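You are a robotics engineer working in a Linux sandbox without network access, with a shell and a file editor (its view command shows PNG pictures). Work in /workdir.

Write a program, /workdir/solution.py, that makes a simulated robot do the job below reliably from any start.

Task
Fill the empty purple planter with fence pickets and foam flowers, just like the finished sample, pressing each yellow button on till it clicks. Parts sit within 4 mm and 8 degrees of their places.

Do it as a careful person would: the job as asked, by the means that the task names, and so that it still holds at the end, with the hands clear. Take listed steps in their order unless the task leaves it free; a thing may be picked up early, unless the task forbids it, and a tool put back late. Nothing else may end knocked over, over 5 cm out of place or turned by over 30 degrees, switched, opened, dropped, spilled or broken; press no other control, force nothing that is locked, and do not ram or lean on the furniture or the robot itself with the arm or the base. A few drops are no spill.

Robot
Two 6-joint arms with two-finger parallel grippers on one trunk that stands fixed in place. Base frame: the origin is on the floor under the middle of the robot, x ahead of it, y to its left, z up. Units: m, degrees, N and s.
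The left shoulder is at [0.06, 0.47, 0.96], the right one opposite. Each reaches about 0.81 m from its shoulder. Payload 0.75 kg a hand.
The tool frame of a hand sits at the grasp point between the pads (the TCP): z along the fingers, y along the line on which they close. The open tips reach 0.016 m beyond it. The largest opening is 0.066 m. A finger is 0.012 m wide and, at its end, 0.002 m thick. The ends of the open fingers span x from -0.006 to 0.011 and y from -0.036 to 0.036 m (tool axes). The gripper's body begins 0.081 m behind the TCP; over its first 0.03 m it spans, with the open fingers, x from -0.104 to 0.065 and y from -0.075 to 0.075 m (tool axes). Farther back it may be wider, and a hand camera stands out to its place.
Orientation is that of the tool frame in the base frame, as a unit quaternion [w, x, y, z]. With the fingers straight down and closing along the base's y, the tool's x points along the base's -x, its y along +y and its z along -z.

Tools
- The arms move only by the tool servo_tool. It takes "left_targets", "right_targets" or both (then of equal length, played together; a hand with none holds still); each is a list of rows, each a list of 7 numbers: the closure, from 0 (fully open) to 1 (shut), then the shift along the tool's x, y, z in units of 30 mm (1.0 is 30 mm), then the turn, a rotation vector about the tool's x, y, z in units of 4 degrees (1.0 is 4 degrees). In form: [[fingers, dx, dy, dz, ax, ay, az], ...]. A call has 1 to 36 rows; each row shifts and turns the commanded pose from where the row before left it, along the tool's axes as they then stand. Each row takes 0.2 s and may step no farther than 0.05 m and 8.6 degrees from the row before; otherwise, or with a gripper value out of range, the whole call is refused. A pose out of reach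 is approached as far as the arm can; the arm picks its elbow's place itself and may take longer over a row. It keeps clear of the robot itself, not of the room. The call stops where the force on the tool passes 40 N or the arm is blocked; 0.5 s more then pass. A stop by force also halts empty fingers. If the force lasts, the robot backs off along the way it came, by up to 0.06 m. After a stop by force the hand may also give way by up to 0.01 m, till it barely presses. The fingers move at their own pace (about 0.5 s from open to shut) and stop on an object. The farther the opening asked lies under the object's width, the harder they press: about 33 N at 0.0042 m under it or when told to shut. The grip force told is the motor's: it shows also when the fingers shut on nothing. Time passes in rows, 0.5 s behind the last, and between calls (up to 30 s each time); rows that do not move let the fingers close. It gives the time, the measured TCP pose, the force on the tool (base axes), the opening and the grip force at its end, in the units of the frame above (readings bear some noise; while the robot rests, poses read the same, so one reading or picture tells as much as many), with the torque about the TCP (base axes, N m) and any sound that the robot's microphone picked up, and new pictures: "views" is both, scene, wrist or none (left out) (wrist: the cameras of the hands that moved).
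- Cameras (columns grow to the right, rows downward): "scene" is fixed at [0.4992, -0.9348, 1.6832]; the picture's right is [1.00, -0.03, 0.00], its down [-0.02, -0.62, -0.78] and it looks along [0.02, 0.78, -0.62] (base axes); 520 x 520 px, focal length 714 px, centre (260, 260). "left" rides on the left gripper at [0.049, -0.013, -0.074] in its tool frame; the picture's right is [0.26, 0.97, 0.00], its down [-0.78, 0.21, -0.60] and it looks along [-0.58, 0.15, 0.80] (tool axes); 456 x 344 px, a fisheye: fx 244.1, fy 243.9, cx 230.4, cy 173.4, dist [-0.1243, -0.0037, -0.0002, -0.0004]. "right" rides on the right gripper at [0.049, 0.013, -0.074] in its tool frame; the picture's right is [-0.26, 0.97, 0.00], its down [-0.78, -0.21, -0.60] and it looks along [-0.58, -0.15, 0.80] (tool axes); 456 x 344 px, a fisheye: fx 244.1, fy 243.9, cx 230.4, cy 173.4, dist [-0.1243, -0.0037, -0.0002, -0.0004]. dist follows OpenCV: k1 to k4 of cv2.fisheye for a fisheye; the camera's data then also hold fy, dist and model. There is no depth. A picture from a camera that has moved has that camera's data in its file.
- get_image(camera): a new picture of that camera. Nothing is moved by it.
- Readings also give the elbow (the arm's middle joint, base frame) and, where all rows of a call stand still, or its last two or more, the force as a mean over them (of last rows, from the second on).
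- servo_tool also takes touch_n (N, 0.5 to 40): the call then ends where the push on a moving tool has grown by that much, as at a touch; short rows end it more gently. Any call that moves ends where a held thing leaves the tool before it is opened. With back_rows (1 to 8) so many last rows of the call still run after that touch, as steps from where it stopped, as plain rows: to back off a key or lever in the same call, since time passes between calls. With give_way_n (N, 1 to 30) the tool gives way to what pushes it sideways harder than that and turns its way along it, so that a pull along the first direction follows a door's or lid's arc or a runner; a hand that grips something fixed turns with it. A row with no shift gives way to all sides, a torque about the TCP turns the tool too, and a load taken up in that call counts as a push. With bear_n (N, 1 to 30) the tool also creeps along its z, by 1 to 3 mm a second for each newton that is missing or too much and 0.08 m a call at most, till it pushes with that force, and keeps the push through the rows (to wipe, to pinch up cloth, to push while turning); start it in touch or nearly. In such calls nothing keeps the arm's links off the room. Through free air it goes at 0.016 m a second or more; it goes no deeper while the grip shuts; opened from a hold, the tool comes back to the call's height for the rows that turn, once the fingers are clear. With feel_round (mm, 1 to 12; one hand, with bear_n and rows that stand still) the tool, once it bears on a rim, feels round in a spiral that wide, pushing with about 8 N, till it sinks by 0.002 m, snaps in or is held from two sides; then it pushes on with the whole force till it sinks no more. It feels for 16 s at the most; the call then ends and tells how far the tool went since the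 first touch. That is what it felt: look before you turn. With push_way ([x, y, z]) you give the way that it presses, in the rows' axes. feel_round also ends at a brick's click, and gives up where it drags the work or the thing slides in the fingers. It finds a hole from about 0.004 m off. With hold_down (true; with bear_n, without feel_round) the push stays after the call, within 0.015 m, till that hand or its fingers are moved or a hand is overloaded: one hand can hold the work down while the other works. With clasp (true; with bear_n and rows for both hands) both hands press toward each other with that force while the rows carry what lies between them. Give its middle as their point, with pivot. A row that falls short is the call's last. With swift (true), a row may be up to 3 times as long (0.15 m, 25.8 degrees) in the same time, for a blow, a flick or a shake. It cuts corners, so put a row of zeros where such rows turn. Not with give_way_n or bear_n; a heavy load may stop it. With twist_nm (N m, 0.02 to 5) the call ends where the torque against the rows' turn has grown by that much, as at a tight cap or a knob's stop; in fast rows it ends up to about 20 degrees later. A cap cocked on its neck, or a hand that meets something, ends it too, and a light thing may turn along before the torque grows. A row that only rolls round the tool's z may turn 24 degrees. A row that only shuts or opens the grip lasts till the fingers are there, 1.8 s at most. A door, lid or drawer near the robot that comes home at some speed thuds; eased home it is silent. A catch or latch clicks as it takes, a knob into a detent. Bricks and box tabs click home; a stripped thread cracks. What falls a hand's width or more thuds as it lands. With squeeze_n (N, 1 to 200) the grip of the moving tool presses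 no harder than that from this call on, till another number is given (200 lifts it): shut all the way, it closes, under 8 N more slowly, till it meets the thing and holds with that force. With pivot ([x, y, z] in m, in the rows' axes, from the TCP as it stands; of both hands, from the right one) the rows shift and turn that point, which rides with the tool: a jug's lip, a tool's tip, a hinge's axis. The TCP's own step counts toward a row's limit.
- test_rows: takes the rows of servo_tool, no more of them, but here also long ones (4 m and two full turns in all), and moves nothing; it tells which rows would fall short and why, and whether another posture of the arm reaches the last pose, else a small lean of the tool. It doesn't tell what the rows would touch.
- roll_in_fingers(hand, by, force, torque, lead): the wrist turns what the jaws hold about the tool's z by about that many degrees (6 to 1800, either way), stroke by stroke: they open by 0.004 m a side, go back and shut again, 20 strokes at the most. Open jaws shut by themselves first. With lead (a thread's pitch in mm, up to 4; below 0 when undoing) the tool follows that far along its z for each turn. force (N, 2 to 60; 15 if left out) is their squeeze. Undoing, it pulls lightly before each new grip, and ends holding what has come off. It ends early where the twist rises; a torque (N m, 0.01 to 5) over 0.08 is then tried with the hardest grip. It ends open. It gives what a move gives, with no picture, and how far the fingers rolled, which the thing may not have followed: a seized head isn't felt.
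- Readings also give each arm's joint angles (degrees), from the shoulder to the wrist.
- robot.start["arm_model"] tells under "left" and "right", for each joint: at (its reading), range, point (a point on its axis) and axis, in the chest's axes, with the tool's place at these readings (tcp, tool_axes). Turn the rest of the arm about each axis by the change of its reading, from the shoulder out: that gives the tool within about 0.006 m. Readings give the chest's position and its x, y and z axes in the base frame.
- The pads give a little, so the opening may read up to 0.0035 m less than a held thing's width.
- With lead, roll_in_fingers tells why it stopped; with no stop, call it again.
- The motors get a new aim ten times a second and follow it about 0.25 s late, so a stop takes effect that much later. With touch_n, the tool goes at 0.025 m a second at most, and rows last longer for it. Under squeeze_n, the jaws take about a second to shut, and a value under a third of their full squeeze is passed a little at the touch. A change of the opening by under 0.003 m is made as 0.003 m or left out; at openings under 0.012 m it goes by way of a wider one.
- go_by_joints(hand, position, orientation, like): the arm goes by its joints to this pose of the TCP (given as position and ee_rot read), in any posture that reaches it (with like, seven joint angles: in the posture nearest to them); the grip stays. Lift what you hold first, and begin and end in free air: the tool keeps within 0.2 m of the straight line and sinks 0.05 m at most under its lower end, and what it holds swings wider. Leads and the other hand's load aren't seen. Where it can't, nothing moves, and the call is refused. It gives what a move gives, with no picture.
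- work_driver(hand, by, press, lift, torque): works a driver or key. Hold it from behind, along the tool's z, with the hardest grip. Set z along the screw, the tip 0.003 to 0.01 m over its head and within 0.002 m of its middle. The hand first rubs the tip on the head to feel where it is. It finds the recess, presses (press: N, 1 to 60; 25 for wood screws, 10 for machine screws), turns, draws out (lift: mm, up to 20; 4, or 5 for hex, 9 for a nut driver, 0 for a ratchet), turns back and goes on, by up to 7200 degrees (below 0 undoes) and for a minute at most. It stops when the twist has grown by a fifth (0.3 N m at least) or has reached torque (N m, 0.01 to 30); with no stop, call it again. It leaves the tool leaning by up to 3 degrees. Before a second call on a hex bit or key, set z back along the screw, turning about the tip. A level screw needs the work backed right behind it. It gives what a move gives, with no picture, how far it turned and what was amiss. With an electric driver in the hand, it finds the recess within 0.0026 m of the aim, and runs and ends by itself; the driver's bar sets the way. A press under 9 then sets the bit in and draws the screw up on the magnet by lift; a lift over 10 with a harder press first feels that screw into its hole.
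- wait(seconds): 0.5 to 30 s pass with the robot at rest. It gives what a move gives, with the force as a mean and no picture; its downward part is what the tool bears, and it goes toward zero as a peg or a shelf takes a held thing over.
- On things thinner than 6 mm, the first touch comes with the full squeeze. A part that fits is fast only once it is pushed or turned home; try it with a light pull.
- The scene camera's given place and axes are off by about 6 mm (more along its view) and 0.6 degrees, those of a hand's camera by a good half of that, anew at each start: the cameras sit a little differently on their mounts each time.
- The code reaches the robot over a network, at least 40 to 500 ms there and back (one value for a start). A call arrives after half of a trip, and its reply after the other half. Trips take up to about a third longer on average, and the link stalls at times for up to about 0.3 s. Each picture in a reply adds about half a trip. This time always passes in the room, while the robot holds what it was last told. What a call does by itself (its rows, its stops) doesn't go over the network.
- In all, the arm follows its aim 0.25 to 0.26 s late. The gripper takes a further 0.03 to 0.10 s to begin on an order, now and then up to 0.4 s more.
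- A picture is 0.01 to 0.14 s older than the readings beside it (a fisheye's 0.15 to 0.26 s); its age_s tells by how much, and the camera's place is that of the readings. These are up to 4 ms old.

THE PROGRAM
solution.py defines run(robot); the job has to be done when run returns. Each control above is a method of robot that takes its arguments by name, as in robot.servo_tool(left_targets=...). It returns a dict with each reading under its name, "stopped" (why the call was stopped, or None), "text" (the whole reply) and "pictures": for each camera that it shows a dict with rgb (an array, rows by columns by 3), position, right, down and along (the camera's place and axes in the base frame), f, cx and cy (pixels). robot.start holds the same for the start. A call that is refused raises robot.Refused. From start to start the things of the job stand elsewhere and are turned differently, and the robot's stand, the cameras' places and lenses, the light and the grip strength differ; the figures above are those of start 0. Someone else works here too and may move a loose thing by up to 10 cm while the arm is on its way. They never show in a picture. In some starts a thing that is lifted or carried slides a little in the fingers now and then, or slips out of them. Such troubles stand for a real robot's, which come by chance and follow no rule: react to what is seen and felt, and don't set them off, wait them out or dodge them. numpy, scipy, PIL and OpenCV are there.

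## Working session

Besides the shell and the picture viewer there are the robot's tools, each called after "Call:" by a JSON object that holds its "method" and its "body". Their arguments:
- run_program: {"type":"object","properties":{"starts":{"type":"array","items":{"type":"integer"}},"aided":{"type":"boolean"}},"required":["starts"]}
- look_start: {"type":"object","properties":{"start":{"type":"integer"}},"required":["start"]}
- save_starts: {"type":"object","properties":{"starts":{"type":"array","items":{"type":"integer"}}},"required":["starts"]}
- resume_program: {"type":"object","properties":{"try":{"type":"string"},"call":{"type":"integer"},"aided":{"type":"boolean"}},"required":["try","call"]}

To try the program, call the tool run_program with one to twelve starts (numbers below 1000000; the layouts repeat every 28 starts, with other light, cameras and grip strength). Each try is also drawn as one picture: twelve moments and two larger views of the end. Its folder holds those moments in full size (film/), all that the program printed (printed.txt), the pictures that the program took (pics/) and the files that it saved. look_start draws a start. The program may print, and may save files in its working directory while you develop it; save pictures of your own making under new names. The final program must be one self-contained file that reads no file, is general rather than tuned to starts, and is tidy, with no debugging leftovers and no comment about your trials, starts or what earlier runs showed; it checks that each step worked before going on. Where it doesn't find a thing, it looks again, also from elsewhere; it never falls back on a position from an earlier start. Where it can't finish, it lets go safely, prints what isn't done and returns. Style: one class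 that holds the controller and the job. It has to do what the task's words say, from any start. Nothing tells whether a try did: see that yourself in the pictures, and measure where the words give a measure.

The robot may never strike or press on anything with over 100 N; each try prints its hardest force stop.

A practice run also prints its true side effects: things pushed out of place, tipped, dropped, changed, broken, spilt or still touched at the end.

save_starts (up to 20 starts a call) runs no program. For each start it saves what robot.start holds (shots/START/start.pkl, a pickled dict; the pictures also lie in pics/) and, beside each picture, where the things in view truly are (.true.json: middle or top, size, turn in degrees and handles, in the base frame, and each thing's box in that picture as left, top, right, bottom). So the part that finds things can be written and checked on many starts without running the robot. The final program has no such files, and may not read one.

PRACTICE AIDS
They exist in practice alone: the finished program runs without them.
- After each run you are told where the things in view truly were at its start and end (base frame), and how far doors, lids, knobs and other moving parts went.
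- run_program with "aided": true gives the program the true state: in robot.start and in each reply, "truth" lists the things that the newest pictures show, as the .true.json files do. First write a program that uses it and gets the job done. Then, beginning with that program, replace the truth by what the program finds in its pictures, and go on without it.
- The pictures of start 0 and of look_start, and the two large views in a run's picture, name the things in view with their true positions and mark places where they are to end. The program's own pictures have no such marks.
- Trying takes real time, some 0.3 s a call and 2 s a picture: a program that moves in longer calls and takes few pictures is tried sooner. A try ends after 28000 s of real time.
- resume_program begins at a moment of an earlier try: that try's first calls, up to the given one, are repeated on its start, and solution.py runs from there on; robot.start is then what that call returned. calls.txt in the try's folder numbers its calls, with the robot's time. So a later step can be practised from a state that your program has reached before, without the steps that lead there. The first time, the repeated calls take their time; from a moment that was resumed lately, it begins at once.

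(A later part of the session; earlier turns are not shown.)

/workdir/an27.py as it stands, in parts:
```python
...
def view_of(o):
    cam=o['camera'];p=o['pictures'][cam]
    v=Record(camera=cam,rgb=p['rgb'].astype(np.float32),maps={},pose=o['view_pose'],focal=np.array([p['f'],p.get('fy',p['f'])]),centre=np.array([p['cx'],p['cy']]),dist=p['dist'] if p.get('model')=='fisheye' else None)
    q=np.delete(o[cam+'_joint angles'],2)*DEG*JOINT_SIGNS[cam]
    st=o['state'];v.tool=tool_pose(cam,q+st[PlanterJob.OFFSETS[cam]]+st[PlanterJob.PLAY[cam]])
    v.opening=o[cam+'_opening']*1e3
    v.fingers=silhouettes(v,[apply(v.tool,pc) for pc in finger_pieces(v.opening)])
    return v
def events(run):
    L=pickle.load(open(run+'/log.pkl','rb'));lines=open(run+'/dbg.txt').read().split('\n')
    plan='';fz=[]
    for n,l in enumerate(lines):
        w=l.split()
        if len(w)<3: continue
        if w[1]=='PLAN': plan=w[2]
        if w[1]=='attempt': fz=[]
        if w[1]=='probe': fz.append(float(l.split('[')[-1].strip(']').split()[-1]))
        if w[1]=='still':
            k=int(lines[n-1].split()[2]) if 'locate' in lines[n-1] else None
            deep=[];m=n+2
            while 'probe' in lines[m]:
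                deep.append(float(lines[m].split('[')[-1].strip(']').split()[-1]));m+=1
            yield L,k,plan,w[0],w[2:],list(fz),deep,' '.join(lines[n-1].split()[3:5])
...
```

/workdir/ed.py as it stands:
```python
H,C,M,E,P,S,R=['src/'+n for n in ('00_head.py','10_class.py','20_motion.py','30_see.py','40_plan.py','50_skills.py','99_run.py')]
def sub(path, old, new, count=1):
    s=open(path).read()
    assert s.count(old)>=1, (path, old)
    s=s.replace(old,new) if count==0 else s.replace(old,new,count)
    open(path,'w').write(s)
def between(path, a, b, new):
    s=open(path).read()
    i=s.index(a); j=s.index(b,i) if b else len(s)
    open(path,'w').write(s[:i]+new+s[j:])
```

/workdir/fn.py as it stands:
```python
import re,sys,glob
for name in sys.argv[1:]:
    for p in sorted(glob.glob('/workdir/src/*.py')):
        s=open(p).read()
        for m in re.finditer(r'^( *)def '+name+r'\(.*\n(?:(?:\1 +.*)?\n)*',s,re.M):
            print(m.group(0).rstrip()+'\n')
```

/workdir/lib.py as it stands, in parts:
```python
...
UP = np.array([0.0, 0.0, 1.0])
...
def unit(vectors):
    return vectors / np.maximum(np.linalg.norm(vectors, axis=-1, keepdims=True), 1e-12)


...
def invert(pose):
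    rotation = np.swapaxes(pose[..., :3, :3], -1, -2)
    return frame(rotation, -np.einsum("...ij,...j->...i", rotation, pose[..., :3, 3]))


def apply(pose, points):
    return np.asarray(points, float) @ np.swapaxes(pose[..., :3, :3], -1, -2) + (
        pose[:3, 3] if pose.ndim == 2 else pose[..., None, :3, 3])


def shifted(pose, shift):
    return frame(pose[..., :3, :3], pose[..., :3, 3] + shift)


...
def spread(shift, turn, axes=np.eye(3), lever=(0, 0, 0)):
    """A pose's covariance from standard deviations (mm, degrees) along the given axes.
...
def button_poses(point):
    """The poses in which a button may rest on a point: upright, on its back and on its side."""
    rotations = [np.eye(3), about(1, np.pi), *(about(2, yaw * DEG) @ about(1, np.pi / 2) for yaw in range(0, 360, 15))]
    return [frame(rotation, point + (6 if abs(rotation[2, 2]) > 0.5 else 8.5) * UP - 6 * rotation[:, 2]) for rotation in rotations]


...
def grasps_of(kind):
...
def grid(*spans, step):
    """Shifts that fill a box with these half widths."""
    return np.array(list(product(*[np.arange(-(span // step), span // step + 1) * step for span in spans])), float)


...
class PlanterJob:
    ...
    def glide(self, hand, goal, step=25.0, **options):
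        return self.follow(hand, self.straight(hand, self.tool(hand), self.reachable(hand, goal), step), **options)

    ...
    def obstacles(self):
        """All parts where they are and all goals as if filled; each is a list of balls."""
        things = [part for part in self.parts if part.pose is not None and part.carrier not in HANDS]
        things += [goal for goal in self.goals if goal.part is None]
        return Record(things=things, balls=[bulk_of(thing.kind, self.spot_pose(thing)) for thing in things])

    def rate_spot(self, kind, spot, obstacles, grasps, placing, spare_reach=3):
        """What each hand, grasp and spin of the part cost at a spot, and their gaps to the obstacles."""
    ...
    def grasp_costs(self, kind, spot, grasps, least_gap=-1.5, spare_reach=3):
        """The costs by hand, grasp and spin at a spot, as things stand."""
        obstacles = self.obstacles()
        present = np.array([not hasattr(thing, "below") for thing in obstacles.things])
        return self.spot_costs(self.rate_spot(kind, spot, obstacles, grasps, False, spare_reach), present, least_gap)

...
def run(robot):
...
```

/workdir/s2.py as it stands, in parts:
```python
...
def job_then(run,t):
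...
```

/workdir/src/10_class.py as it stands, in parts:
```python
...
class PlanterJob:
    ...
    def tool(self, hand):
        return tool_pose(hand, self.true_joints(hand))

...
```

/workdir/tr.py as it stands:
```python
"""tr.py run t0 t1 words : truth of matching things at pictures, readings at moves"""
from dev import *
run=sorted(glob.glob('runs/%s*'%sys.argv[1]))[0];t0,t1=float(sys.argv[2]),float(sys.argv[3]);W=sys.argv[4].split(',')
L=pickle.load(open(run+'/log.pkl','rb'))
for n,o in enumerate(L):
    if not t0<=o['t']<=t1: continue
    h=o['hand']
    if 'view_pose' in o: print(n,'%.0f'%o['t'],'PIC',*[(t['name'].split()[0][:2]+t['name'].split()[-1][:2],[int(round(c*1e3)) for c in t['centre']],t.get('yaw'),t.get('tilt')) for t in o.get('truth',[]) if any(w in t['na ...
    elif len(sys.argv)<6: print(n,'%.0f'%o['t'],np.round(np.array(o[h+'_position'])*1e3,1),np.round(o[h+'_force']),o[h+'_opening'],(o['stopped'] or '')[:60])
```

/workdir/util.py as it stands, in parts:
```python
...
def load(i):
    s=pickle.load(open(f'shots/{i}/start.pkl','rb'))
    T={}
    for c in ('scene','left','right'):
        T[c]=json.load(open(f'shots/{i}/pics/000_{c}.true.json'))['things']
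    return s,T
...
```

```bash
cd /workdir && python3 show.py 037_start250 746 815 c=4 o=2 n=8 s=3 crop=160,60,300,200 i=580,584,589,606,608,613,621,623; python3 tr.py 037_start250 746 800 "button,short flower" x| cut -c1-220;  python3 tr.py 037_start250 790 800 "xx" ; python3 fn.py thread locate_pin search find_propped | cut -c1-170
```

```text
8
580 748 PIC ('shst', [468, -51, 808], -91.0, 0) ('flbu', [471, 59, 866], 157.0, 0) ('flbu', [438, 138, 766], 6.0, 0) ('flbu', [310, -67, 794], 82.0, 0)
582 752 PIC ('shst', [468, -51, 808], -91.0, 0) ('flbu', [471, 59, 866], 157.0, 0) ('flbu', [438, 138, 766], 6.0, 0) ('flbu', [469, -51, 924], 36.0, 1)
584 755 PIC ('shst', [468, -51, 808], -91.0, 0) ('flbu', [471, 59, 866], 157.0, 0) ('flbu', [438, 138, 766], 6.0, 0) ('flbu', [470, -52, 871], 36.0, 1)
586 758 PIC ('shst', [468, -51, 808], -91.0, 0) ('flbu', [471, 59, 866], 157.0, 0) ('flbu', [438, 138, 766], 6.0, 0) ('flbu', [470, -50, 857], 36.0, 1)
589 760 PIC ('shst', [468, -51, 808], -91.0, 0) ('flbu', [471, 59, 866], 157.0, 0) ('flbu', [438, 138, 766], 6.0, 0) ('flbu', [471, -50, 855], 36.0, 0)
606 775 PIC ('shst', [469, -51, 808], -91.0, 0) ('flbu', [471, 59, 866], 157.0, 0) ('flbu', [438, 138, 766], 6.0, 0) ('flbu', [472, -51, 863], 36.0, 0)
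608 778 PIC ('shst', [469, -51, 808], -91.0, 0) ('flbu', [471, 59, 866], 157.0, 0) ('flbu', [438, 138, 766], 6.0, 0) ('flbu', [469, -50, 872], 37.0, 0)
610 781 PIC ('shst', [469, -51, 808], -91.0, 0) ('flbu', [471, 59, 866], 157.0, 0) ('flbu', [438, 138, 766], 6.0, 0) ('flbu', [471, -51, 859], 36.0, 1)
613 783 PIC ('shst', [469, -51, 808], -91.0, 0) ('flbu', [471, 59, 866], 157.0, 0) ('flbu', [438, 138, 766], 6.0, 0) ('flbu', [472, -50, 853], 36.0, 1)
621 790 PIC ('shst', [469, -51, 809], -91.0, 1) ('flbu', [471, 59, 866], 157.0, 0) ('flbu', [438, 138, 766], 6.0, 0) ('flbu', [471, -51, 861], 36.0, 0)
623 793 PIC ('shst', [469, -51, 809], -91.0, 1) ('flbu', [471, 59, 866], 157.0, 0) ('flbu', [438, 138, 766], 6.0, 0) ('flbu', [471, -52, 871], 36.0, 0)
622 793 [470.3 -48.7 890.3] [3. 2. 5.] 0.0148 
623 793 PIC
624 797 [469.3 -47.2 886. ] [-0. -1.  0.] 0.0 stopped in row 11 (right hand): the held thing left the tool
625 798 [469.3 -47.3 886.1] [-3. -4. -1.] 0.0657 
    def thread(self, hand, goal, spin):
        """Lowers the held blossom onto its stem's pin, or presses the held button on till it clicks."""
        part, stem, clicks = self.arms[hand].held, self.stem_under(goal), self.clicks

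        def tip():
            return apply(self.pose_of(stem), PARTS[stem.kind][0] * UP)

        def over(height):
            tool = self.holding_pose(hand, goal, spin)
            return shifted(tool, tip() + height * UP - apply(tool, part.pose[:3, 3]))

        for attempt, offset in enumerate([(0, 0), (0, 0), (1.4, 0), (-1.4, 0), (0, 1.2), (0, -1.2), (2.4, 0), (-2.4, 0)]):
            for pose in self.pin_lookouts(hand, over, tip()):
                self.travel(hand, pose)
                view = self.observe(hand, goal)
                if self.locate_pin(view, stem, goal.below.part) if part.kind == "button" else self.locate(view, stem):
                    break
            else:
                if not self.is_there(hand, goal.below.part):
                    raise self.lose(goal.below.part)
            self.travel(hand, over(11))
            self.observe(hand, goal)
            base, shift = part.pose[:3, 3], self.tool(hand)[:3, :2] * [[1], [1], [0]] @ offset
            miss = self.settle(hand, base, tip() + shift + 6 * self.arc(hand, base), 0.9, 4)
            self.observe(hand, goal)
            self.say("  attempt", attempt, miss)  #DBG
            if miss > 4:
                continue
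            depth = self.probe(hand, base, tip() + shift, 4, 10, leeway=0.4, gentle=2.5 + attempt / 3)
            self.say("   contact", self.pose_of(part)[:3, 3] - tip())  #DBG
            if depth > 2.5:  # on the pin: the rest of the way sets the stem upright
                upright = self.spot_pose(goal)[:3, 3] * (1, 1, 0) + tip() * UP
                if part.kind in BLOSSOMS and self.probe(hand, base, upright, PIN - 3, 10) > 7:
                    return
                if part.kind == "button":
                    if self.clicks == clicks:
                        self.probe(hand, base, upright, 10.5 + attempt / 2, 14 + 2.5 * attempt)
                    if self.clicks > clicks:
                        self.relax(hand)
                        self.observe(hand, goal)
                        seat = self.spot_pose(goal)[:3, 3] * (1, 1, 0) + self.pose_of(part)[:3, 3] * UP
                        miss = self.settle(hand, part.pose[:3, 3], seat, 1.0, 4, slack=0.5)
                        self.say("  upright", miss)  #DBG
                        return
            self.glide(hand, shifted(self.tool(hand), (depth + 14) * UP), step=4, still=1, learn=False)
            if (self.check_hold(hand) or 0) < 3.5 and part.kind == "button":  # it has turned between the pads
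                break
        raise Setback("the %s doesn't go on" % part.kind)

    def locate_pin(self, view, stem, blossom):
        """Refines how a stem leans from the pin in its blossom's eye."""
        if not self.locate(view, blossom):
            return False
        crown = self.pose_of(blossom)
        eye = frame(self.pose_of(stem)[:3, :3], apply(crown, PARTS[blossom.kind][0] * UP))
        fit = fit_edges(view, "pin", eye, spread((0.8, 0.8, 0.2), 0.5), self.screens(view, stem, blossom), reaches=(3, 2, 2))
        self.log[-1].setdefault("fits", []).append(fit)  #DBG
        self.say("  pin", fit.share, fit.count, fit.pose[:3, 3] - eye[:3, 3], eye[:3, 3] - apply(self.pose_of(stem), (PARTS[stem.kind][0] - 7) * UP))  #DBG
        pin, pose = (fit.pose if fit.share > 0.4 else eye)[:3, 3], self.pose_of(stem)
        mouth = apply(pose, 0.5 * stem.sunk * UP)
        self.set_pose(stem, turned(pose, np.cross(pose[:3, 2], unit(pin - mouth)), mouth), stem.carrier)
        self.set_pose(blossom, crown, stem)
        return fit.count > 0

    def search(self, part):
        """Looks for a lost part from all sides of where it was last seen, or else everywhere."""
        if part.searches % 2 == 0 and part.last_seen is not None:
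            point, hand = part.last_seen * (1, 1, 0) + TABLE * UP, HANDS[int(part.last_seen[1] < 0)]
            self.grip(hand, FULL_OPENING)
            views = [self.look_at(hand, point, turn + 9 * part.searches, height=200, back=back)
                     for turn, back in ((-85, 85), (-35, 100), (0, 0), (30, 100), (80, 85))]
            propped = self.find_propped(views, part.kind, point)
        else:
            views, propped = self.tour([], (0, 35, -35)[part.searches % 3]), []
        self.ghosts = self.ghosts if part.searches < 2 else []
        part.searches += 1
        spots = self.find_on_table(views, part.kind, 3)
        spots += [goal for goal in self.goals if goal.kind == part.kind and goal.part is None
                  and (goal.below.part if goal.below else self.is_free(goal))]
        spots += [spot for spot in self.relay_spots(part.kind) if spot.carrier is not None and self.is_free(spot)]
        found = []
        for spot, trust in [(spot, 1) for spot in spots] + [(spot, 0.75) for spot in propped]:
            trial = Record(**{**vars(spot), "kind": part.kind})
            score = sum(self.locate(view, trial) or 0 for view in views)
            ends = apply(self.pose_of(trial), np.outer((0, PARTS[part.kind][0]), UP))
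            way = 0 if part.last_seen is None else np.linalg.norm((ends.mean(0) - part.last_seen)[:2])
            way += 3 * max(-cv2.pointPolygonTest(self.area, ends.mean(0)[:2].tolist(), True), 0)
            self.say("search", part.kind, ends.mean(0), score, way)  #DBG
            if score > 9 and not any(np.linalg.norm(ends - other.ends, axis=1).max() < 7 for other in found):
                found.append(Record(merit=trust * score * np.exp(-way / 250), spot=spot, pose=self.pose_of(trial), ends=ends))
        for best in sorted(found, key=lambda candidate: -candidate.merit)[:2]:
            self.book(part, best.spot, best.pose)
            self.say("FOUND", part.kind, best.ends.mean(0), np.arccos(best.pose[2, 2]) / DEG, best.spot.x, best.merit)  #DBG
            if part.kind == "button" and best.spot.carrier is not None:  # it has only fallen onto the pin
                best.spot.part = None
            elif part.kind == "button" and not self.read_attitude(part):
                self.ghosts.append((part.kind, best.ends.mean(0)[:2]))
                part.pose = None
                continue
            part.searches = 0
            return

    def find_propped(self, views, kind, centre):
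        """Spots near a point at which a part may lie on or lean against something."""
        screens = [self.screens(view, racks=True) for view in views]
        half, spots = PARTS[kind][0] / 2, []
        known = [apply(self.pose_of(part), half * UP) for part in self.parts if part.kind == kind and part.pose is not None]
        for middle in islice(sightings_in_space(views, screens, kind, centre), 3):
            rolls = np.arange(0, 180, 30) if kind in PICKETS else np.arange(0, 60, 15) if kind in BLOSSOMS else [0]
            poses = [middle @ frame(about(0, flip) @ about(2, roll * DEG)) @ frame(origin=-half * UP)
                     for flip in ((0, np.pi) if kind in STICKS else (0,)) for roll in rolls]
            pose = max(poses, key=lambda pose: self.evidence(views, kind, pose))
            prior = spread(5, 7, lever=pose[:3, 3] - middle[:3, 3])
            for view in 2 * views:
                fit = fit_edges(view, kind, pose, prior, self.screens(view), reaches=(4, 3, 2))
                if fit.share > 0.4:
                    pose, prior = fit.pose, np.linalg.inv(np.linalg.inv(prior) + 0.1 * fit.information)
            self.say("propped", kind, middle[:3, 3], apply(pose, half * UP), pose[:3, 2])  #DBG
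            if all(np.linalg.norm(apply(pose, half * UP) - other) > 12 for other in known):
                spots.append(Record(carrier=None, x=None, pose=pose, sunk=0))
        return spots
```

View /workdir/v/a.png

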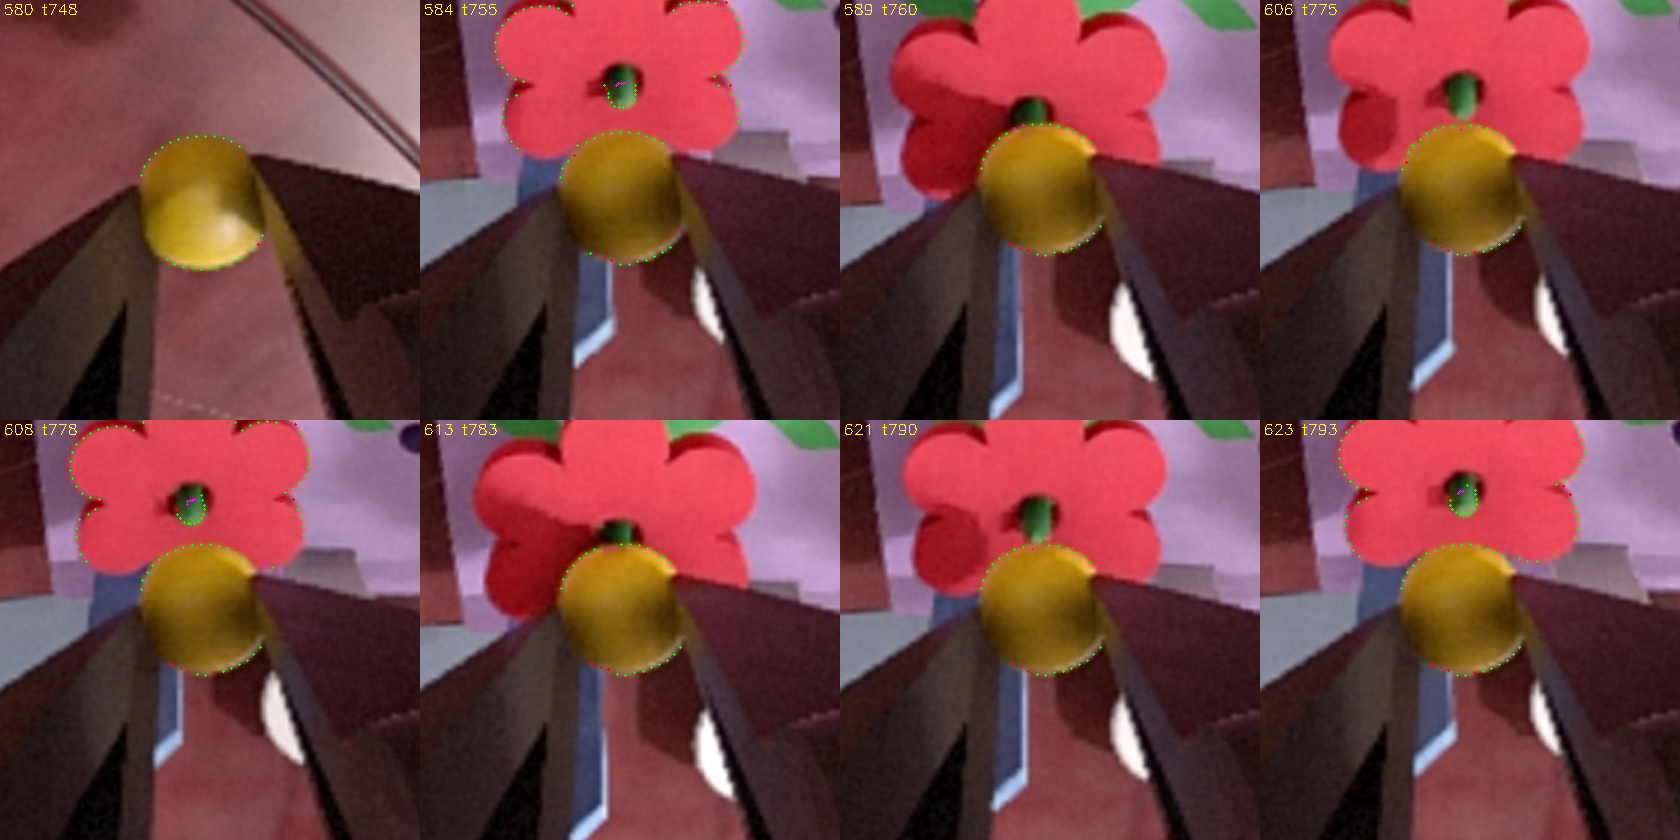

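```bash
cd /workdir && python3 fn.py part_prior read_attitude tip_up button_poses button_match | cut -c1-170; grep -h "left the tool" runs/0[23]*/dbg.txt | grep -c .; for r in runs/03[0-7]_* runs/02[789]_*; do if grep -q "left the tool" $r/dbg.txt; then echo $r $(grep -A1 "left the tool" $r/dbg.txt | grep LOST | tr '\n' ' '); fi; done; ls -d runs/03[0-7]_* runs/02[789]_* | wc -l
```

```text
    def part_prior(self, view, part):
        """The covariance of a part's pose as seen in a view, and poses to start a search from."""
        pose = self.pose_of(part)
        origin, axes = pose[:3, 3], pose[:3, :3]
        if part.carrier in HANDS:  # it may have slid or swung between the pads
            tool = self.tool(part.carrier)
            pad = apply(tool, self.arms[part.carrier].grasp.pad)
            prior = spread((1.5, 0.35, 1.5), 0.1 if part.kind == "button" else (1.2, 4, 2), tool[:3, :3], origin - pad)
            if part.kind in STICKS:  # mostly along itself
                along = np.c_[np.cross(tool[:3, 1], axes[:, 2]), tool[:3, 1], axes[:, 2]]
                prior = spread((0.6 if self.arms[part.carrier].sighted else 1.2, 0.6, 1.8), (2.5, 4, 2.5), along, origin - pad)
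            shifts = grid(6, 1, 6, step=1) @ tool[:3, :3].T
            if part.kind == "button":  # it is too small to tell its distance by its size
                ray = unit(origin - view.pose[:3, 3])
                shifts = shifts[abs(shifts @ ray) < 0.5]
                prior[:3, :3] = np.linalg.inv(np.linalg.inv(prior[:3, :3]) + 15 * np.outer(ray, ray))
            swings = np.r_[-60:-20:4, -20:20:2, 20:61:4] if part.kind in STICKS else np.zeros(1)
            starts = turned(pose, swings[:, None] * DEG * tool[:3, 1], pad)
            if part.kind in STICKS and not self.arms[part.carrier].sighted:  # nor need it be quite square to them
                side = np.cross(axes[:, 2], tool[:3, 1])
                starts = [*starts, *(turned(start, lean * DEG * side, pad) for start in starts[16:25] for lean in (-2, 2))]
            return prior, starts, shifts
        if part.carrier is None and is_propped(part.kind, pose):
            middle = apply(pose, PARTS[part.kind][0] / 2 * UP)
            return spread((5, 5, 2), 3, lever=origin - middle), [pose], grid(9, 9, 0, step=1.5)
        if part.carrier is None:
            yaws = np.arange(-30, 30, 10) if part.kind in BLOSSOMS else np.arange(-12, 13, 4) if part.kind in STICKS else [0]
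            middle = apply(pose, PARTS[part.kind][0] / 2 * UP)
            return (spread((8, 8, 1.2), (0.7, 0.7, 12), lever=origin - middle),
                    turned(pose, np.array(yaws)[:, None] * DEG * UP, middle), grid(21, 21, 0, step=1.5))
        rack = self.rack_of(part)
        jacobian = self.sensitivity(view, rack)[1]
        lever = np.block([[np.eye(3), np.cross(np.eye(3), origin - self.pose_of(rack)[:3, 3]).T], [0 * axes, np.eye(3)]])
        doubt = lever @ jacobian @ self.cov @ jacobian.T @ lever.T
        if not part.sunk:  # on a stem
            return spread((1.5, 1.5, 1.2), (3, 3, 10)) + doubt, [pose], grid(6, 6, 0, step=1)
        mouth = apply(pose, 0.7 * part.sunk * UP)
        leans = grid(12, 0, 0, step=1.5) if part.kind in PICKETS else grid(6, 6, 0, step=2)
        starts = turned(pose, leans * DEG @ axes.T, mouth)
        return spread((0.5, 0.5, 0.5), (2.5, 2.5, 2), lever=origin - mouth) + doubt, starts, grid(2, 2, 0, step=1)

    def read_attitude(self, part):
        """Finds from close by whether a button stands, or lies on its side or back. False if there is none."""
        point = apply(part.pose, 6 * UP)
        point[2] = max([TABLE] + [self.pose_of(rack)[2, 3] for rack in self.racks.values()
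                                  if gaps_to_rack(point[None] - 12 * UP, rack.kind, self.pose_of(rack)) < 0])
        poses, grasps, matches = button_poses(point), grasps_of("button"), []
        part.pose = poses[0]
        costs = self.grasp_costs("button", part, grasps)
        hand = HANDS[np.argmin(costs.min((1, 2)))]
        costs = costs[HANDS.index(hand)]
        self.grip(hand, grasps[0].opening)
        while len(matches) < 3 and np.isfinite(costs.min()):
            option, turn = np.unravel_index(np.argmin(costs), costs.shape)
            self.travel(hand, shifted(poses[0] @ spins_of("button")[turn] @ grasps[option].pose, 30 * UP))
            view = self.picture(hand)
            matches.append([button_match(view, pose, self.screens(view, part)) for pose in poses])
            costs[:, np.arange(turn - 3, turn + 4) % costs.shape[1]] = np.inf
        if not matches:
            return False
        scores = np.mean([[match.score for match in row] for row in matches], 0)
        best = np.argmax(scores)
        part.pose = shifted(poses[best], (matches[-1][best].pose - poses[best])[:3, 3] * (1, 1, 0))
        self.say("NOTE attitude", best, scores[[0, 1, best]])  #DBG
        others = [other for other in self.parts if other.kind == "button" and other is not part and other.pose is not None]
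        return scores[best] > 0.55 and all(np.linalg.norm((self.pose_of(other) - part.pose)[:3, 3]) > 13 for other in others)

    def tip_up(self, part):
        """Turns a fallen button toward upright: the hand takes it leaning one way and sets it down leaning the other."""
        slant = np.arccos(np.clip(part.pose[2, 2], -1, 1)) / DEG
        tilts = [slant + lean for lean in (-34, -25, -12, 0, 15)] + [lean - slant for lean in (46, 36, 25)]
        grasps = [grasp(0, tilt, (PAD_X, 14), 5, 17, abs(tilt - 7) / 3) for tilt in tilts]
        costs = self.grasp_costs(part.kind, part, grasps)
        side, option, turn = np.unravel_index(np.argmin(costs), costs.shape)
        part.tips += 1
        self.say("NOTE tip up", slant, HANDS[side], tilts[option], costs.min())  #DBG
        if np.isfinite(costs.min()):
            try:
                self.pick(Record(part=part, hand=HANDS[side], grasp=grasps[option], spin=spins_of(part.kind)[turn]))
                self.set_free(HANDS[side])
            except Setback as setback:
                self.say("SETBACK", setback.args[0])  #DBG

def button_poses(point):
    """The poses in which a button may rest on a point: upright, on its back and on its side."""
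    rotations = [np.eye(3), about(1, np.pi), *(about(2, yaw * DEG) @ about(1, np.pi / 2) for yaw in range(0, 360, 15))]
    return [frame(rotation, point + (6 if abs(rotation[2, 2]) > 0.5 else 8.5) * UP - 6 * rotation[:, 2]) for rotation in rotations]

def button_match(view, pose, screens):
    """Fits a button at about that pose and scores it by its outline and by whether its hole shows."""
    start = best_shift(view, "button", pose, grid(12, 12, 0, step=1.5), screens).pose
    fit = fit_edges(view, "button", start, spread((3, 3, 1.5), 3, lever=-6 * pose[:3, 2]), screens, reaches=(3, 2, 2))
    hole, rim = (sample(view.rgb, project(view, apply(fit.pose, ring(radius, 0)))).mean() for radius in (1, 4.5))
    faces = unit(pose[:3, 3] - view.pose[:3, 3]) @ pose[:3, 2] > 0.4
    return Record(pose=fit.pose, score=fit.share + faces * np.clip(0.85 - hole / (rim + 1), -0.15, 0.15))

9
runs/030_start206 608 LOST pink blossom 654 LOST pink blossom
runs/030_start218
runs/036_start250 351 LOST tall picket
runs/037_start250 797 LOST button
runs/027_start14 1313 LOST button
runs/028_start14 1319 LOST button
63
```

```bash
cd /workdir && cat > /tmp/a.py <<'E'
from dev import *
from an27 import view_of
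import re
from multiprocessing import Pool
def one(run):
    lines=[l.split() for l in open(run+'/dbg.txt')];out=[];L=None;prev=None
    for w in lines:
        if len(w)>1 and w[1] in('opening','probe'): prev=None
        if len(w)>3 and w[1]=='locate' and 'held' in w:
            kind=' '.join(w[3:w.index('held')]);k=int(w[2])
            d=np.array(re.findall(r'-?\d+\.\d*',' '.join(w).split('[')[-1]),float)
            if prev is not None and len(d)==6 and np.linalg.norm(d[:3])>(.6 if kind=='button' else 1.2 if 'blossom' in kind else 99):
                if L is None: L=pickle.load(open(run+'/log.pkl','rb'))
                rel=[]
                for n in (prev,k):
                    o=L[n];v=view_of(o)
                    tr=[np.array(t['centre'])*1e3 for t in o['truth'] if kind.split()[-1] in t['name']]
                    if tr: rel.append(apply(invert(v.tool),min(tr,key=lambda c:np.linalg.norm(c-v.tool[:3,3]))))
                if len(rel)==2: out.append((run[5:],k,kind,d[:3],v.tool[:3,:3].T@d[:3],rel[1]-rel[0],v.tool[:3,:3].T@-UP))
            prev=k
    return out
runs=[r for r in sorted(glob.glob('runs/03[0-7]_*')) if os.path.exists(r+'/log.pkl')]
with Pool(2) as p: R=sum(p.map(one,runs,1),[])
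print(len(R))
for r in R[:45]: print(r[0],r[1],r[2][:6],'est',r[4].round(1),'true',r[5].round(1),'down',r[6].round(1))
E
PYTHONPATH=.:$PYTHONPATH python3 /tmp/a.py
```

```text
34
030_start206 579 button est [ 0.4 -0.7  0.4] true [-0.4  0.4  0.5] down [ 0.2 -0.   1. ]
030_start206 1086 button est [6.6 0.3 2.9] true [ 0.7 -0.4  1.1] down [ 0.3 -0.   1. ]
030_start206 1089 button est [ 3.8 -0.1  1.4] true [-0.2 -0.3 -1.2] down [ 0.3 -0.   1. ]
030_start206 1192 button est [5.6 0.4 1.7] true [-0.6 -0.4 -1.1] down [ 0.3 -0.   1. ]
030_start206 1512 button est [ 0.9 -0.4  0.6] true [ 1.9 -1.2  1.5] down [ 0.4 -0.   0.9]
030_start206 2305 button est [0.6 0.  0.3] true [-0.1  0.3 -0.7] down [ 0.5 -0.   0.9]
030_start218 946 button est [0.4 0.5 0.2] true [ 1.3 -1.2 -0.7] down [ 0.4 -0.   0.9]
030_start221 605 orange est [-1.3 -0.1 -0.5] true [-3.1  0.1  1.6] down [0.2 0.  1. ]
031_start224 710 red bl est [ 1.1 -0.5 -2.3] true [ 6.4 -2.8 -1.4] down [0.2 0.  1. ]
031_start224 787 button est [ 0.1 -0.6  0.3] true [ 0.   0.1 -0.5] down [0. 0. 1.]
031_start225 641 red bl est [ 0.9 -0.4 -1. ] true [ 0.7 -0.2  0.1] down [ 0. -0.  1.]
031_start225 820 orange est [ 0.8 -0.4 -1. ] true [-0.8 -0.6  0.2] down [ 0. -0.  1.]
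031_start225 859 button est [-0.7  0.6 -0.2] true [1.8 0.9 0.8] down [0.6 0.  0.8]
031_start227 711 orange est [-0.7 -0.2 -1.8] true [-2.   2.7  0.1] down [-0.  0.  1.]
032_start14 786 button est [ 0.2 -0.5  0.4] true [ 1.2 -0.1  1. ] down [-0. -0.  1.]
032_start230 707 button est [-0.1 -0.6  0.2] true [-0.3  1.1 -0.6] down [ 0.2 -0.   1. ]
032_start231 797 button est [-0.6  0.2 -0.2] true [ 0.  -0.1 -0.5] down [0.4 0.  0.9]
032_start232 2482 button est [ 0.8 -0.3  0.5] true [-0.4 -0.2  0.3] down [0.2 0.  1. ]
032_start232 2584 button est [ 0.5 -0.5  0.5] true [ 0.3 -0.  -0.8] down [0. 0. 1.]
032_start234 731 button est [ 0.7 -0.5  0.5] true [ 0.1  0.7 -0.5] down [-0.  0.  1.]
032_start234 764 button est [ 0.2 -0.7  0.3] true [ 0.  -0.6  0. ] down [ 0.2 -0.   1. ]
032_start235 469 red bl est [ 1.   0.7 -0.6] true [0.5 0.1 0.3] down [ 0. -0.  1.]
033_start232 806 button est [ 0.3 -0.5  0.4] true [2.  1.5 0.2] down [-0.  0.  1.]
033_start232 849 button est [ 0.6 -0.   0.2] true [0.5 0.3 0.4] down [ 0.4 -0.   0.9]
033_start233 753 button est [0.6 0.  0.2] true [ 2.1 -6.  -0.6] down [ 0.6 -0.   0.8]
033_start238 768 button est [-4.   0.7 -2. ] true [-0.2  0.2 -0.5] down [ 0.3 -0.   1. ]
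035_start222 683 button est [0.8 0.2 0.1] true [ 2.4  1.2 -1.5] down [ 0.4 -0.   0.9]
035_start238 786 button est [ 0.1 -0.5  0.4] true [-0.8 -0.  -0. ] down [0.3 0.  1. ]
035_start241 186 button est [ 0.4 -0.4  0.4] true [ 3.1  2.3 -1.1] down [0.5 0.  0.9]
035_start241 190 button est [0.8 0.1 0.4] true [-0.1  0.7 -0. ] down [0.5 0.  0.9]
035_start241 283 pink b est [ 3.3 -0.1  4.4] true [ 1.1 -0.9  0.8] down [ 0.4 -0.   0.9]
037_start250 582 button est [0.5 0.3 0.4] true [-0.2  3.   0.8] down [0.2 0.  1. ]
037_start250 586 button est [0.9 0.2 0.6] true [0.7 0.5 2.9] down [ 0.2 -0.   1. ]
037_start250 780 button est [0.8 0.  0.3] true [ 1.3  0.2 -2. ] down [ 0.4 -0.   0.9]
```

```bash
cd /workdir && cat > /tmp/a.py <<'E'
import glob,re,numpy as np
for run in sorted(glob.glob('runs/03[1-7]_*')):
    try: lines=[l.split() for l in open(run+'/dbg.txt')]
    except: continue
    plan='';seq=[]
    def flush():
        if len(seq)>1 and ('bu' in plan or 'bl' in plan): print(run[5:],plan,*seq)
    for w in lines:
        if len(w)>2 and w[1]=='PLAN': flush();plan=w[2].split('=')[0];seq=[]
        if len(w)>2 and w[1]=='contact' and w[2] not in('True','False'):
            seq.append('(%.1f %.1f %.1f)'%tuple(map(float,re.findall(r'-?\d+\.\d*',' '.join(w[2:])))))
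    flush()
E
python3 /tmp/a.py | cut -c1-220
```

```text
032_start231 bbu-55:L0/17 (-0.5 0.0 1.2) (-0.6 -0.4 -5.5)
032_start232 bbu+55:L10/17 (-1.0 -0.1 0.7) (-0.6 1.5 -4.3)
033_start238 bbu+55:L18/17 (0.5 -0.4 -4.5) (3.2 0.5 -0.2) (-1.2 0.2 -4.5) (1.2 0.8 -6.6) (-0.1 1.5 -6.0) (1.0 -1.6 -5.7) (-2.6 -0.3 -4.7) (3.2 -0.2 -4.6)
035_start241 bbu-55:L18/17 (1.5 -1.0 3.6) (-0.5 0.4 -5.0)
035_start244 pbl-55:L31/42 (0.1 -0.7 -0.9) (-0.2 -0.4 -6.5)
037_start218 bbu+55:R18/17 (0.2 0.1 0.1) (0.7 0.2 -8.1)
037_start250 bbu+55:R10/17 (0.9 0.3 1.9) (-0.1 0.3 2.4)
```

```bash
cd /workdir && cat s2.py | head -50; python3 fn.py grasp_costs rate_spot grasps_of grasp crowding obstacles gaps_to_rack | cut -c1-170
```

```text
"""offline planner at a moment of a run: RUN t [kind]"""
from s1 import *
def job_then(run,t):
    run=glob.glob('runs/%s*'%run)[0];L=pickle.load(open(run+'/log.pkl','rb'))
    P=[o for o in L if 'view_pose' in o and o.get('parts')];o=[o for o in P if o['t']>=t][0]
    j=job_of(run,o);first=[o for o in P if len(o['parts'])>=26][0]
    j.area=cv2.convexHull(np.float32([p[:2,3] for k,p,s in first['parts']]))
    j.goals=[j.goal(k,x) for k,x in zip(('short picket','tall picket','tall picket','short picket'),SLOT_X)]
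    for x,st,bl in zip(HOLE_X,('medium stem','tall stem','short stem'),('pink blossom','orange blossom','red blossom')):
        j.goals.append(j.goal(st,x));j.goals.append(j.goal(bl,x,st,0,j.goals[-1]));j.goals.append(j.goal('button',x,st,0,j.goals[-1]))
    for n,p in enumerate(j.parts):
        p.sample=n<13
        if p.sample: continue
        for g in j.goals:
            if g.kind==p.kind and np.linalg.norm(j.spot_pose(g)[:3,3]-j.pose_of(p)[:3,3])<7: g.part=p
        for name in ('holder','planter'):
            for x in (SLOT_X if p.kind in PICKETS else HOLE_X if p.kind in STEMS else ()):
                s=j.station(j.racks[name],x)
                if p.sunk and p.carrier is None and np.linalg.norm(j.spot_pose(s)[:3,3]-p.pose[:3,3])<9: p.x=x;j.set_pose(p,p.pose,s.carrier)
    return j
def name(m): return "%s:%s%d/%d>%s=%.0f"%(m.part.kind,m.hand[0].upper(),np.arccos(-m.grasp.pose[2,2])/DEG+.5,m.grasp.width,'goal' if m.spot is m.goal else m.spot.carrier.name[0]+'%+d'%m.spot.x if m.spot.carrier else 'T%s'%np.r_[m.spot.pose[:2,3],np.arctan2(*m.spot.pose[1::-1,2])/DEG].round(),m.cost)
CASES=[('030_start206',262,'short picket'),('031_start224',335,'tall stem'),('031_start224',985,'tall stem'),('031_start226',445,'short picket'),('031_start226',745,'tall picket'),('031_start227',935,'medium stem'),('031_start225',330,'short picket'),('030_start221',570,'tall stem')]
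if __name__=='__main__':
  for run,t,kind in CASES:
    j=job_then(run,t);p=[p for p in j.spare_parts() if p.kind==kind and p.carrier is None][0];out=[]
    for leg in range(4):
        t0=time.time();ms=[m for m in j.plan() if m.part is p];dt=time.time()-t0
        if not ms: out.append('none');break
        m=ms[0];out.append(name(m).split(':')[1])
        if m.spot is m.goal: break
        j.book(p,m.spot,j.spot_pose(m.spot))
    print(run[4:],t,kind,'patches',len(j.free_patches(PARTS[kind][0]/2+10)),'%.0fs'%dt,*out)
    def grasp_costs(self, kind, spot, grasps, least_gap=-1.5, spare_reach=3):
        """The costs by hand, grasp and spin at a spot, as things stand."""
        obstacles = self.obstacles()
        present = np.array([not hasattr(thing, "below") for thing in obstacles.things])
        return self.spot_costs(self.rate_spot(kind, spot, obstacles, grasps, False, spare_reach), present, least_gap)

    def rate_spot(self, kind, spot, obstacles, grasps, placing, spare_reach=3):
        """What each hand, grasp and spin of the part cost at a spot, and their gaps to the obstacles."""
        pose = self.spot_pose(spot)
        tools = pose @ spins_of(kind)[None] @ np.array([option.pose for option in grasps])[:, None]
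        cost = []
        for hand in HANDS:
            outward = unit((pose[:3, 3] - SHOULDERS[hand]) * (1, 1, 0))
            upright, leaning = (np.maximum(*[posture_cost(joints_for(hand, shifted(tools, reach * outward + lift * UP)))
                                             for lift in (0, (spot.sunk or PIN) + 8)])
                                for reach in (spare_reach, spare_reach - 10))
            cost.append(np.minimum(upright, leaning + 14))
        cost = np.array(cost)
        if placing and spot.sunk:  # the hand's camera has to see the stick's foot
            feet = np.array([invert(option.pose)[:3, 3] for option in grasps])
            cost[:, feet[:, 0] - 49 > 0.06 * (feet[:, 2] + 74)] = np.inf
        which = np.nonzero(np.isfinite(cost).any(0))
        tools, openings = tools[which], np.array([option.opening for option in grasps])[which[0]]
        points = np.array([apply(tool, hand_points(opening)) for tool, opening in zip(tools, openings)])
        points = points.reshape(len(tools), len(hand_points(0)), 3)
        fixed = np.where(points[:, :4, 2].min(1) < TABLE - 2.5, -np.inf, points[:, 8:, 2].min(1) - TABLE)
        for rack in self.racks.values():
            fixed = np.minimum(fixed, gaps_to_rack(points, rack.kind, self.pose_of(rack)).min(1))
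        # The far side of the desk is cluttered and the robot's own frame is on the near side.
        ahead = np.where(points[..., 2] < SAFE_HEIGHT, points[..., 0], pose[0, 3])
        beyond = np.maximum(ahead.max(1) - max(490, pose[0, 3] + 25), 0) + 2 * np.maximum(215 - ahead.min(1), 0)
        cost[:, which[0], which[1]] += np.where(beyond < 100, 2 * (beyond / 25) ** 2, np.inf)
        gaps = np.full((len(tools), len(obstacles.things)), np.inf)
        for column, (thing, balls) in enumerate(zip(obstacles.things, obstacles.balls)):
            same_flower = spot.x is not None and self.rack_of(thing) is self.rack_of(spot) and thing.x == spot.x
            near = np.linalg.norm(balls[:, :2] - pose[:2, 3], axis=1).min() < 260
            if near and len(tools) and thing is not spot and not same_flower:
                distances = gaps_to_hand(apply(invert(tools), balls[:, :3]), openings[:, None])
                gaps[:, column] = np.min(distances - balls[:, 3], 1)
        return Record(cost=cost + np.array([option.cost for option in grasps])[:, None], which=which, gaps=gaps, fixed=fixed)

def grasps_of(kind):
    top, grasps = PARTS[kind][0], []
    for tilt in (0, 10, 18, 25, 31, 36, 42, 48, 56):
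        sine, cosine = np.sin(tilt * DEG), np.cos(tilt * DEG)
        seen = 48 / max(sine - 0.06 * cosine, 0.1)  # held any higher, the foot is out of the picture
        if kind in PICKETS:
            grasps += [grasp(0, tilt, (PAD_X, 9), min(top - 22, seen), 4, 9.0),
                       grasp(90, tilt, (PAD_X, 9), min(top - 25, seen), 20, 0.0)]
        elif kind in STEMS:
            grasps.append(tip_grasp(0, tilt, top - PIN + 1.5, 4))
            height = min(top - PIN - (12 + 8 * cosine + 2.7 * sine) / max(sine - 0.34 * cosine, 0.1), seen)
            if height > 42:  # the shaft, with the collar behind the fingers
                grasps.append(grasp(0, tilt, (PAD_X, 9), height, 8, 0.5))
        elif tilt < 45:
            grasps.append(tip_grasp(90, tilt, 1.2, BLOSSOM_WIDTH) if kind in BLOSSOMS else tip_grasp(0, tilt, 1.3, 17))
    if kind in STICKS:  # for a stick that has fallen
        heading, width, height = (90, 20, 56) if kind in PICKETS else (0, 8, min(56, top - PIN - 33))
        grasps += [grasp(heading, tilt, (1, 14.5), height, width, 3.0) if height > 35
                   else tip_grasp(0, tilt, top - PIN + 1.5, 4, 3.0) for tilt in (56, 64)]
        grasps += [grasp(heading, 90, (PAD_X, 15), share * top, width, 0.0) for share in (0.44, 0.25, 0.6)]
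        grasps += [grasp(heading, tilt, (PAD_X, 16), share * top, width, 2.0) for tilt in (108, 126) for share in (0.44, 0.25)]
    return grasps

def grasp(heading, tilt, pad, height, width, cost):
    """A grasp in a part's frame that puts a point of the pads on the part's axis, at that height."""
    rotation = tool_rotation(heading * DEG, tilt * DEG)
    pad = np.array([pad[0], 0.0, pad[1]])
    return Record(pose=frame(rotation, height * UP - rotation @ pad), pad=pad, width=width,
                  opening=max(width + 13, 24 * (width == 8)), cost=cost + 1.2 * (min(abs(tilt), 80) / 35) ** 2)

def crowding(gaps):
    return 6 * (np.maximum(12 - gaps, 0) / 10) ** 2 + 20 * np.maximum(2 - gaps, 0)

    def obstacles(self):
        """All parts where they are and all goals as if filled; each is a list of balls."""
        things = [part for part in self.parts if part.pose is not None and part.carrier not in HANDS]
        things += [goal for goal in self.goals if goal.part is None]
        return Record(things=things, balls=[bulk_of(thing.kind, self.spot_pose(thing)) for thing in things])

def gaps_to_rack(points, kind, pose):
    local = apply(invert(pose), points)
    excess = np.concatenate([abs(local[..., :2]) - np.array(RACKS[kind].size[:2]) / 2, local[..., 2:]], -1)
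    return np.linalg.norm(np.maximum(excess, 0), axis=-1) + np.minimum(excess.max(-1), 0)
```

```bash
cd /workdir && python3 fn.py spot_costs hand_points tip_grasp is_propped is_upright | cut -c1-170; cat > /tmp/a.py <<'E'
from s2 import *
j=job_then('037_start250',800)
for pt in ([482.3,18.7,796],[482,-25,796],[458,25,796],[490,0,796],[467,-229,782]):
    p=Record(kind='button',carrier=None,x=None,sunk=0,pose=button_poses(np.array(pt,float))[0])
    g=grasps_of('button');ob=j.obstacles()
    r=j.rate_spot('button',p,ob,g,False)
    c=j.grasp_costs('button',p,g)
    both=np.minimum(r.fixed,r.gaps[:,[not hasattr(t,'below') for t in ob.things]].min(1))
    print(pt,np.isfinite(c).sum(),c.min((1,2)),'fixed max %.1f'%r.fixed.max(),'parts gap max %.1f'%r.gaps[:,[not hasattr(t,'below') for t in ob.things]].min(1).max(),both.max())
E
PYTHONPATH=.:$PYTHONPATH python3 /tmp/a.py; grep -n "attitude\|FOUND" runs/037_start250/dbg.txt
```

```text
    def spot_costs(rating, present, least_gap=-1.5):
        """The costs by hand, grasp and spin while those obstacles are present."""
        cost = rating.cost.copy()
        gaps = np.minimum(rating.gaps[:, present].min(1, initial=np.inf), rating.fixed)
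        cost[:, rating.which[0], rating.which[1]] += np.where(gaps < least_gap, np.inf, crowding(gaps))
        return cost

def hand_points(opening):
    """Points on the lower side of the hand, in the tool frame."""
    fingers = [(x, side * (opening / 2 + 1.2 + 0.45 * back), 17.3 - back) for back in (0, 8, 17, 27, 38)
               for x in (9 + 0.25 * back, -1.5 - 0.34 * back) for side in (-1, 1)]
    return np.vstack([fingers, HAND_CORNERS, [(x, y, -70) for x in (-22, 22) for y in (-38, 38)]])

def tip_grasp(heading, tilt, lowest, width, cost=0.0):
    """A grasp with the very ends of the fingers, which reach down to that height."""
    sine, cosine = np.sin(tilt * DEG), np.cos(tilt * DEG)
    return grasp(heading, tilt, (PAD_X + 2 * sine, 12), lowest + 5.3 * cosine + (5.6 - 2 * sine) * sine, width, cost)

def is_propped(kind, pose):
    """Whether a loose part lies otherwise than flat on the table."""
    return pose[2, 3] > TABLE + 7 or abs(pose[2, 2] - (kind not in STICKS)) > 0.09

def is_upright(pose):
    return pose[2, 2] > 0.9

[482.3, 18.7, 796] 0 [inf inf] fixed max 1.6 parts gap max -3.0 -3.0
[482, -25, 796] 0 [inf inf] fixed max 1.6 parts gap max -8.0 -8.0
[458, 25, 796] 4 [  inf 45.85] fixed max 1.6 parts gap max 0.2 0.18724706128035784
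[490, 0, 796] 0 [inf inf] fixed max 1.6 parts gap max -3.0 -3.0
[467, -229, 782] 74 [  inf 15.94] fixed max 1.6 parts gap max 44.1 1.6345653031794427
772:814 FOUND button [482.26  18.73 803.11] 78.93 None 23.95
860:870 FOUND button [482.24  18.34 802.78] 67.54 None 15.02
```

```bash
cd /workdir && python3 fn.py route plan review finish | cut -c1-170
```

```text
    def route(self, part, goal, present, search):
        """The cheapest way to a goal, by way of relay spots if need be: its cost and its first move."""
        def costs(spot, placing):
            key = (id(spot), part.kind, placing and bool(spot.sunk))
            if key not in search.ratings:
                search.ratings[key] = self.rate_spot(part.kind, spot, search.obstacles, grasps_of(part.kind), placing)
            return self.spot_costs(search.ratings[key], present)

        def taken(spot):
            return spot.x is not None and any(thing.carrier is spot.carrier and thing.x == spot.x and thing.kind in STICKS
                                              for thing, here in zip(search.obstacles.things, present) if here)

        if part.kind in STICKS and taken(goal):
            return np.inf, None
        spots = [part, goal]
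        for extra in ("stations", "table"):
            picks = np.array([costs(spot, False) for spot in spots])
            for side, option in part.failures:
                picks[:, side, option] += 3
            places = np.array([costs(spot, True) for spot in spots[1:]])
            moves = picks.min(3)[:, None] + places.min(3)[None]
            risks = [10 if spot.sunk or part.kind not in STICKS else 22 for spot in spots[1:]]
            legs = moves.min((2, 3)) + risks
            onward = np.r_[0, np.full(len(spots) - 2, np.inf)]
            for _ in range(3):
                onward = np.minimum(onward, (legs[1:] + onward).min(1))
            first = np.argmin(legs[0] + onward)
            total = legs[0, first] + onward[first]
            if total < 24 + 26 * (len(spots) > 2) or len(spots) > 2 and extra == "table":
                break
            if part.kind not in search.relays:
                search.relays[part.kind] = self.relay_spots(part.kind)
            spots = spots[:2] + [spot for spot in search.relays[part.kind] if not taken(spot)]
        side, option = np.unravel_index(np.argmin(moves[0, first]), moves.shape[2:])
        turn = np.argmin(picks[0, side, option])
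        return total, Record(part=part, goal=goal, spot=spots[1 + first], hand=HANDS[side], grasp=grasps_of(part.kind)[option],
                             spin=spins_of(part.kind)[turn], choice=(side, option), cost=total)

    def plan(self):
        """Orders the open goals so that the hands have room, pickets first if possible; a list of moves."""
        obstacles = self.obstacles()
        search = Record(obstacles=obstacles, ratings={}, relays={})
        column = {id(thing): index for index, thing in enumerate(obstacles.things)}
        spare = [part for part in self.spare_parts() if id(part) in column and (part.kind != "button" or is_upright(part.pose))]
        goals = [goal for goal in self.goals if goal.part is None and goal.tries < 8]
        beam = [(0.0, np.array([not hasattr(thing, "below") for thing in obstacles.things]), [])]
        while True:
            longer = {}
            for cost, present, moves in beam:
                ready = [goal for goal in goals if not present[column[id(goal)]]
                         and (goal.below is None or goal.below.part or present[column[id(goal.below)]])]
                fence_open = any(goal.kind in PICKETS for goal in ready)
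                for goal, part in product(ready, spare):
                    if part.kind != goal.kind or not present[column[id(part)]]:
                        continue
                    after = present.copy()
                    after[column[id(part)]] = False
                    step, move = self.route(part, goal, after, search)
                    after[column[id(goal)]] = True
                    total = cost + step + 4 * (fence_open and goal.kind not in PICKETS)
                    if total < longer.get(after.tobytes(), (np.inf,))[0]:
                        longer[after.tobytes()] = (total, after, moves + [move])
            if not longer:
                return min(beam, key=lambda entry: entry[0])[2]
            # Keep the cheapest way to each set of filled goals.
            filled = [column[id(goal)] for goal in goals]
            best = {entry[1][filled].tobytes(): entry for entry in sorted(longer.values(), key=lambda entry: -entry[0])}
            beam = list(best.values())

    def review(self):
        """Looks the planter over; whether all that was put into it is still there."""
        planter = self.racks["planter"]
        middle = self.pose_of(planter)[:3, 3]
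        hand = HANDS[int(middle[1] < 0)]
        views = [self.look_at(hand, middle, turn, planter) for turn in (30, -30)]
        for goal in self.goals:
            if goal.part and (goal.kind in PICKETS or goal.kind in BLOSSOMS):
                if not any([self.locate(view, goal.part) for view in views]) and not self.is_there(hand, goal.part):
                    if goal.kind in PICKETS:
                        self.lose(goal.part)
                        return False
                    print("The %s can't be seen in its place." % goal.kind)
                self.say("REVIEW", goal.kind, goal.x, apply(invert(self.spot_pose(goal)) @ self.pose_of(goal.part), PARTS[goal.kind][0] / 2 * UP) - PARTS[goal.kind][0] / 
        return True

    def finish(self):
        """Lets go of whatever is still held, takes the hands clear and tells what isn't done."""
        for hand in sorted(HANDS, key=lambda hand: self.arms[hand].parked):
            steps = [lambda: self.set_free(hand)] * bool(self.arms[hand].held) + [lambda: self.travel(hand, PARKING[hand])]
            for step in steps:
                try:
                    step()
                except (Setback, self.robot.Refused) as trouble:
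                    print("The %s hand may not be clear: %s." % (hand, trouble.args[0]))
        if not self.goals:
            print("Not done: nothing was put into the planter.")
        for goal in self.goals:
            if goal.part is None:
                print("Not done: the %s at %+d mm along the planter." % (goal.kind, goal.x))
```

```bash
cd /workdir && grep -n "least_gap\|spare_reach\|grasp_costs(" src/*.py | cut -c1-170; cat > /tmp/e.py <<'E'
from ed import *
sub(S,'''            if part.kind == "button":  # it is too small to tell its distance by its size
''','''            if part.kind == "button" and self.arms[part.carrier].sighted:  # its weight or a push slides it
                axes = np.c_[unit(np.cross(tool[:3, 1], UP)), tool[:3, 1], UP]
                prior, shifts = spread((0.15, 0.35, 1.5), 0.1, axes), grid(0, 1, 7, step=1) @ axes.T
            elif part.kind == "button":  # it is too small to tell its distance by its size
''')
sub(S,'''            self.glide(hand, shifted(self.tool(hand), (depth + 14) * UP), step=4, still=1, learn=False)
''','''            if part.kind == "button" and depth < -1.3:  # an early touch: it is farther from the camera than it seems
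                sight = unit(base - self.arms[hand].mount[:3, 3])
                part.pose = shifted(part.pose, 0.7 * min(-depth, 2.5) * sight)
            self.glide(hand, shifted(self.tool(hand), (depth + 14) * UP), step=4, still=1, learn=False)
''')
E
PYTHONPATH=.:$PYTHONPATH python3 /tmp/e.py; python3 fn.py grid is_there
```

```text
src/30_see.py:232:        costs = self.grasp_costs("button", part, grasps)
src/40_plan.py:62:    def rate_spot(self, kind, spot, obstacles, grasps, placing, spare_reach=3):
src/40_plan.py:71:                                for reach in (spare_reach, spare_reach - 10))
src/40_plan.py:98:    def spot_costs(rating, present, least_gap=-1.5):
src/40_plan.py:102:        cost[:, rating.which[0], rating.which[1]] += np.where(gaps < least_gap, np.inf, crowding(gaps))
src/40_plan.py:105:    def grasp_costs(self, kind, spot, grasps, least_gap=-1.5, spare_reach=3):
src/40_plan.py:109:        return self.spot_costs(self.rate_spot(kind, spot, obstacles, grasps, False, spare_reach), present, least_gap)
src/50_skills.py:253:            costs = self.grasp_costs(arm.held.kind, spot, [option], least_gap=-2.8, spare_reach=-4)[HANDS.index(hand), 0]
src/50_skills.py:522:        costs = self.grasp_costs(part.kind, part, grasps)
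def grid(*spans, step):
    """Shifts that fill a box with these half widths."""
    return np.array(list(product(*[np.arange(-(span // step), span // step + 1) * step for span in spans])), float)

    def is_there(self, hand, part):
        """Whether a part is where it is believed to be, as seen from up to three sides."""
        return any(self.locate(self.look_at(hand, self.pose_of(part)[:3, 3], turn, self.rack_of(part)), part)
                   for turn in (0, 45, -45))
```

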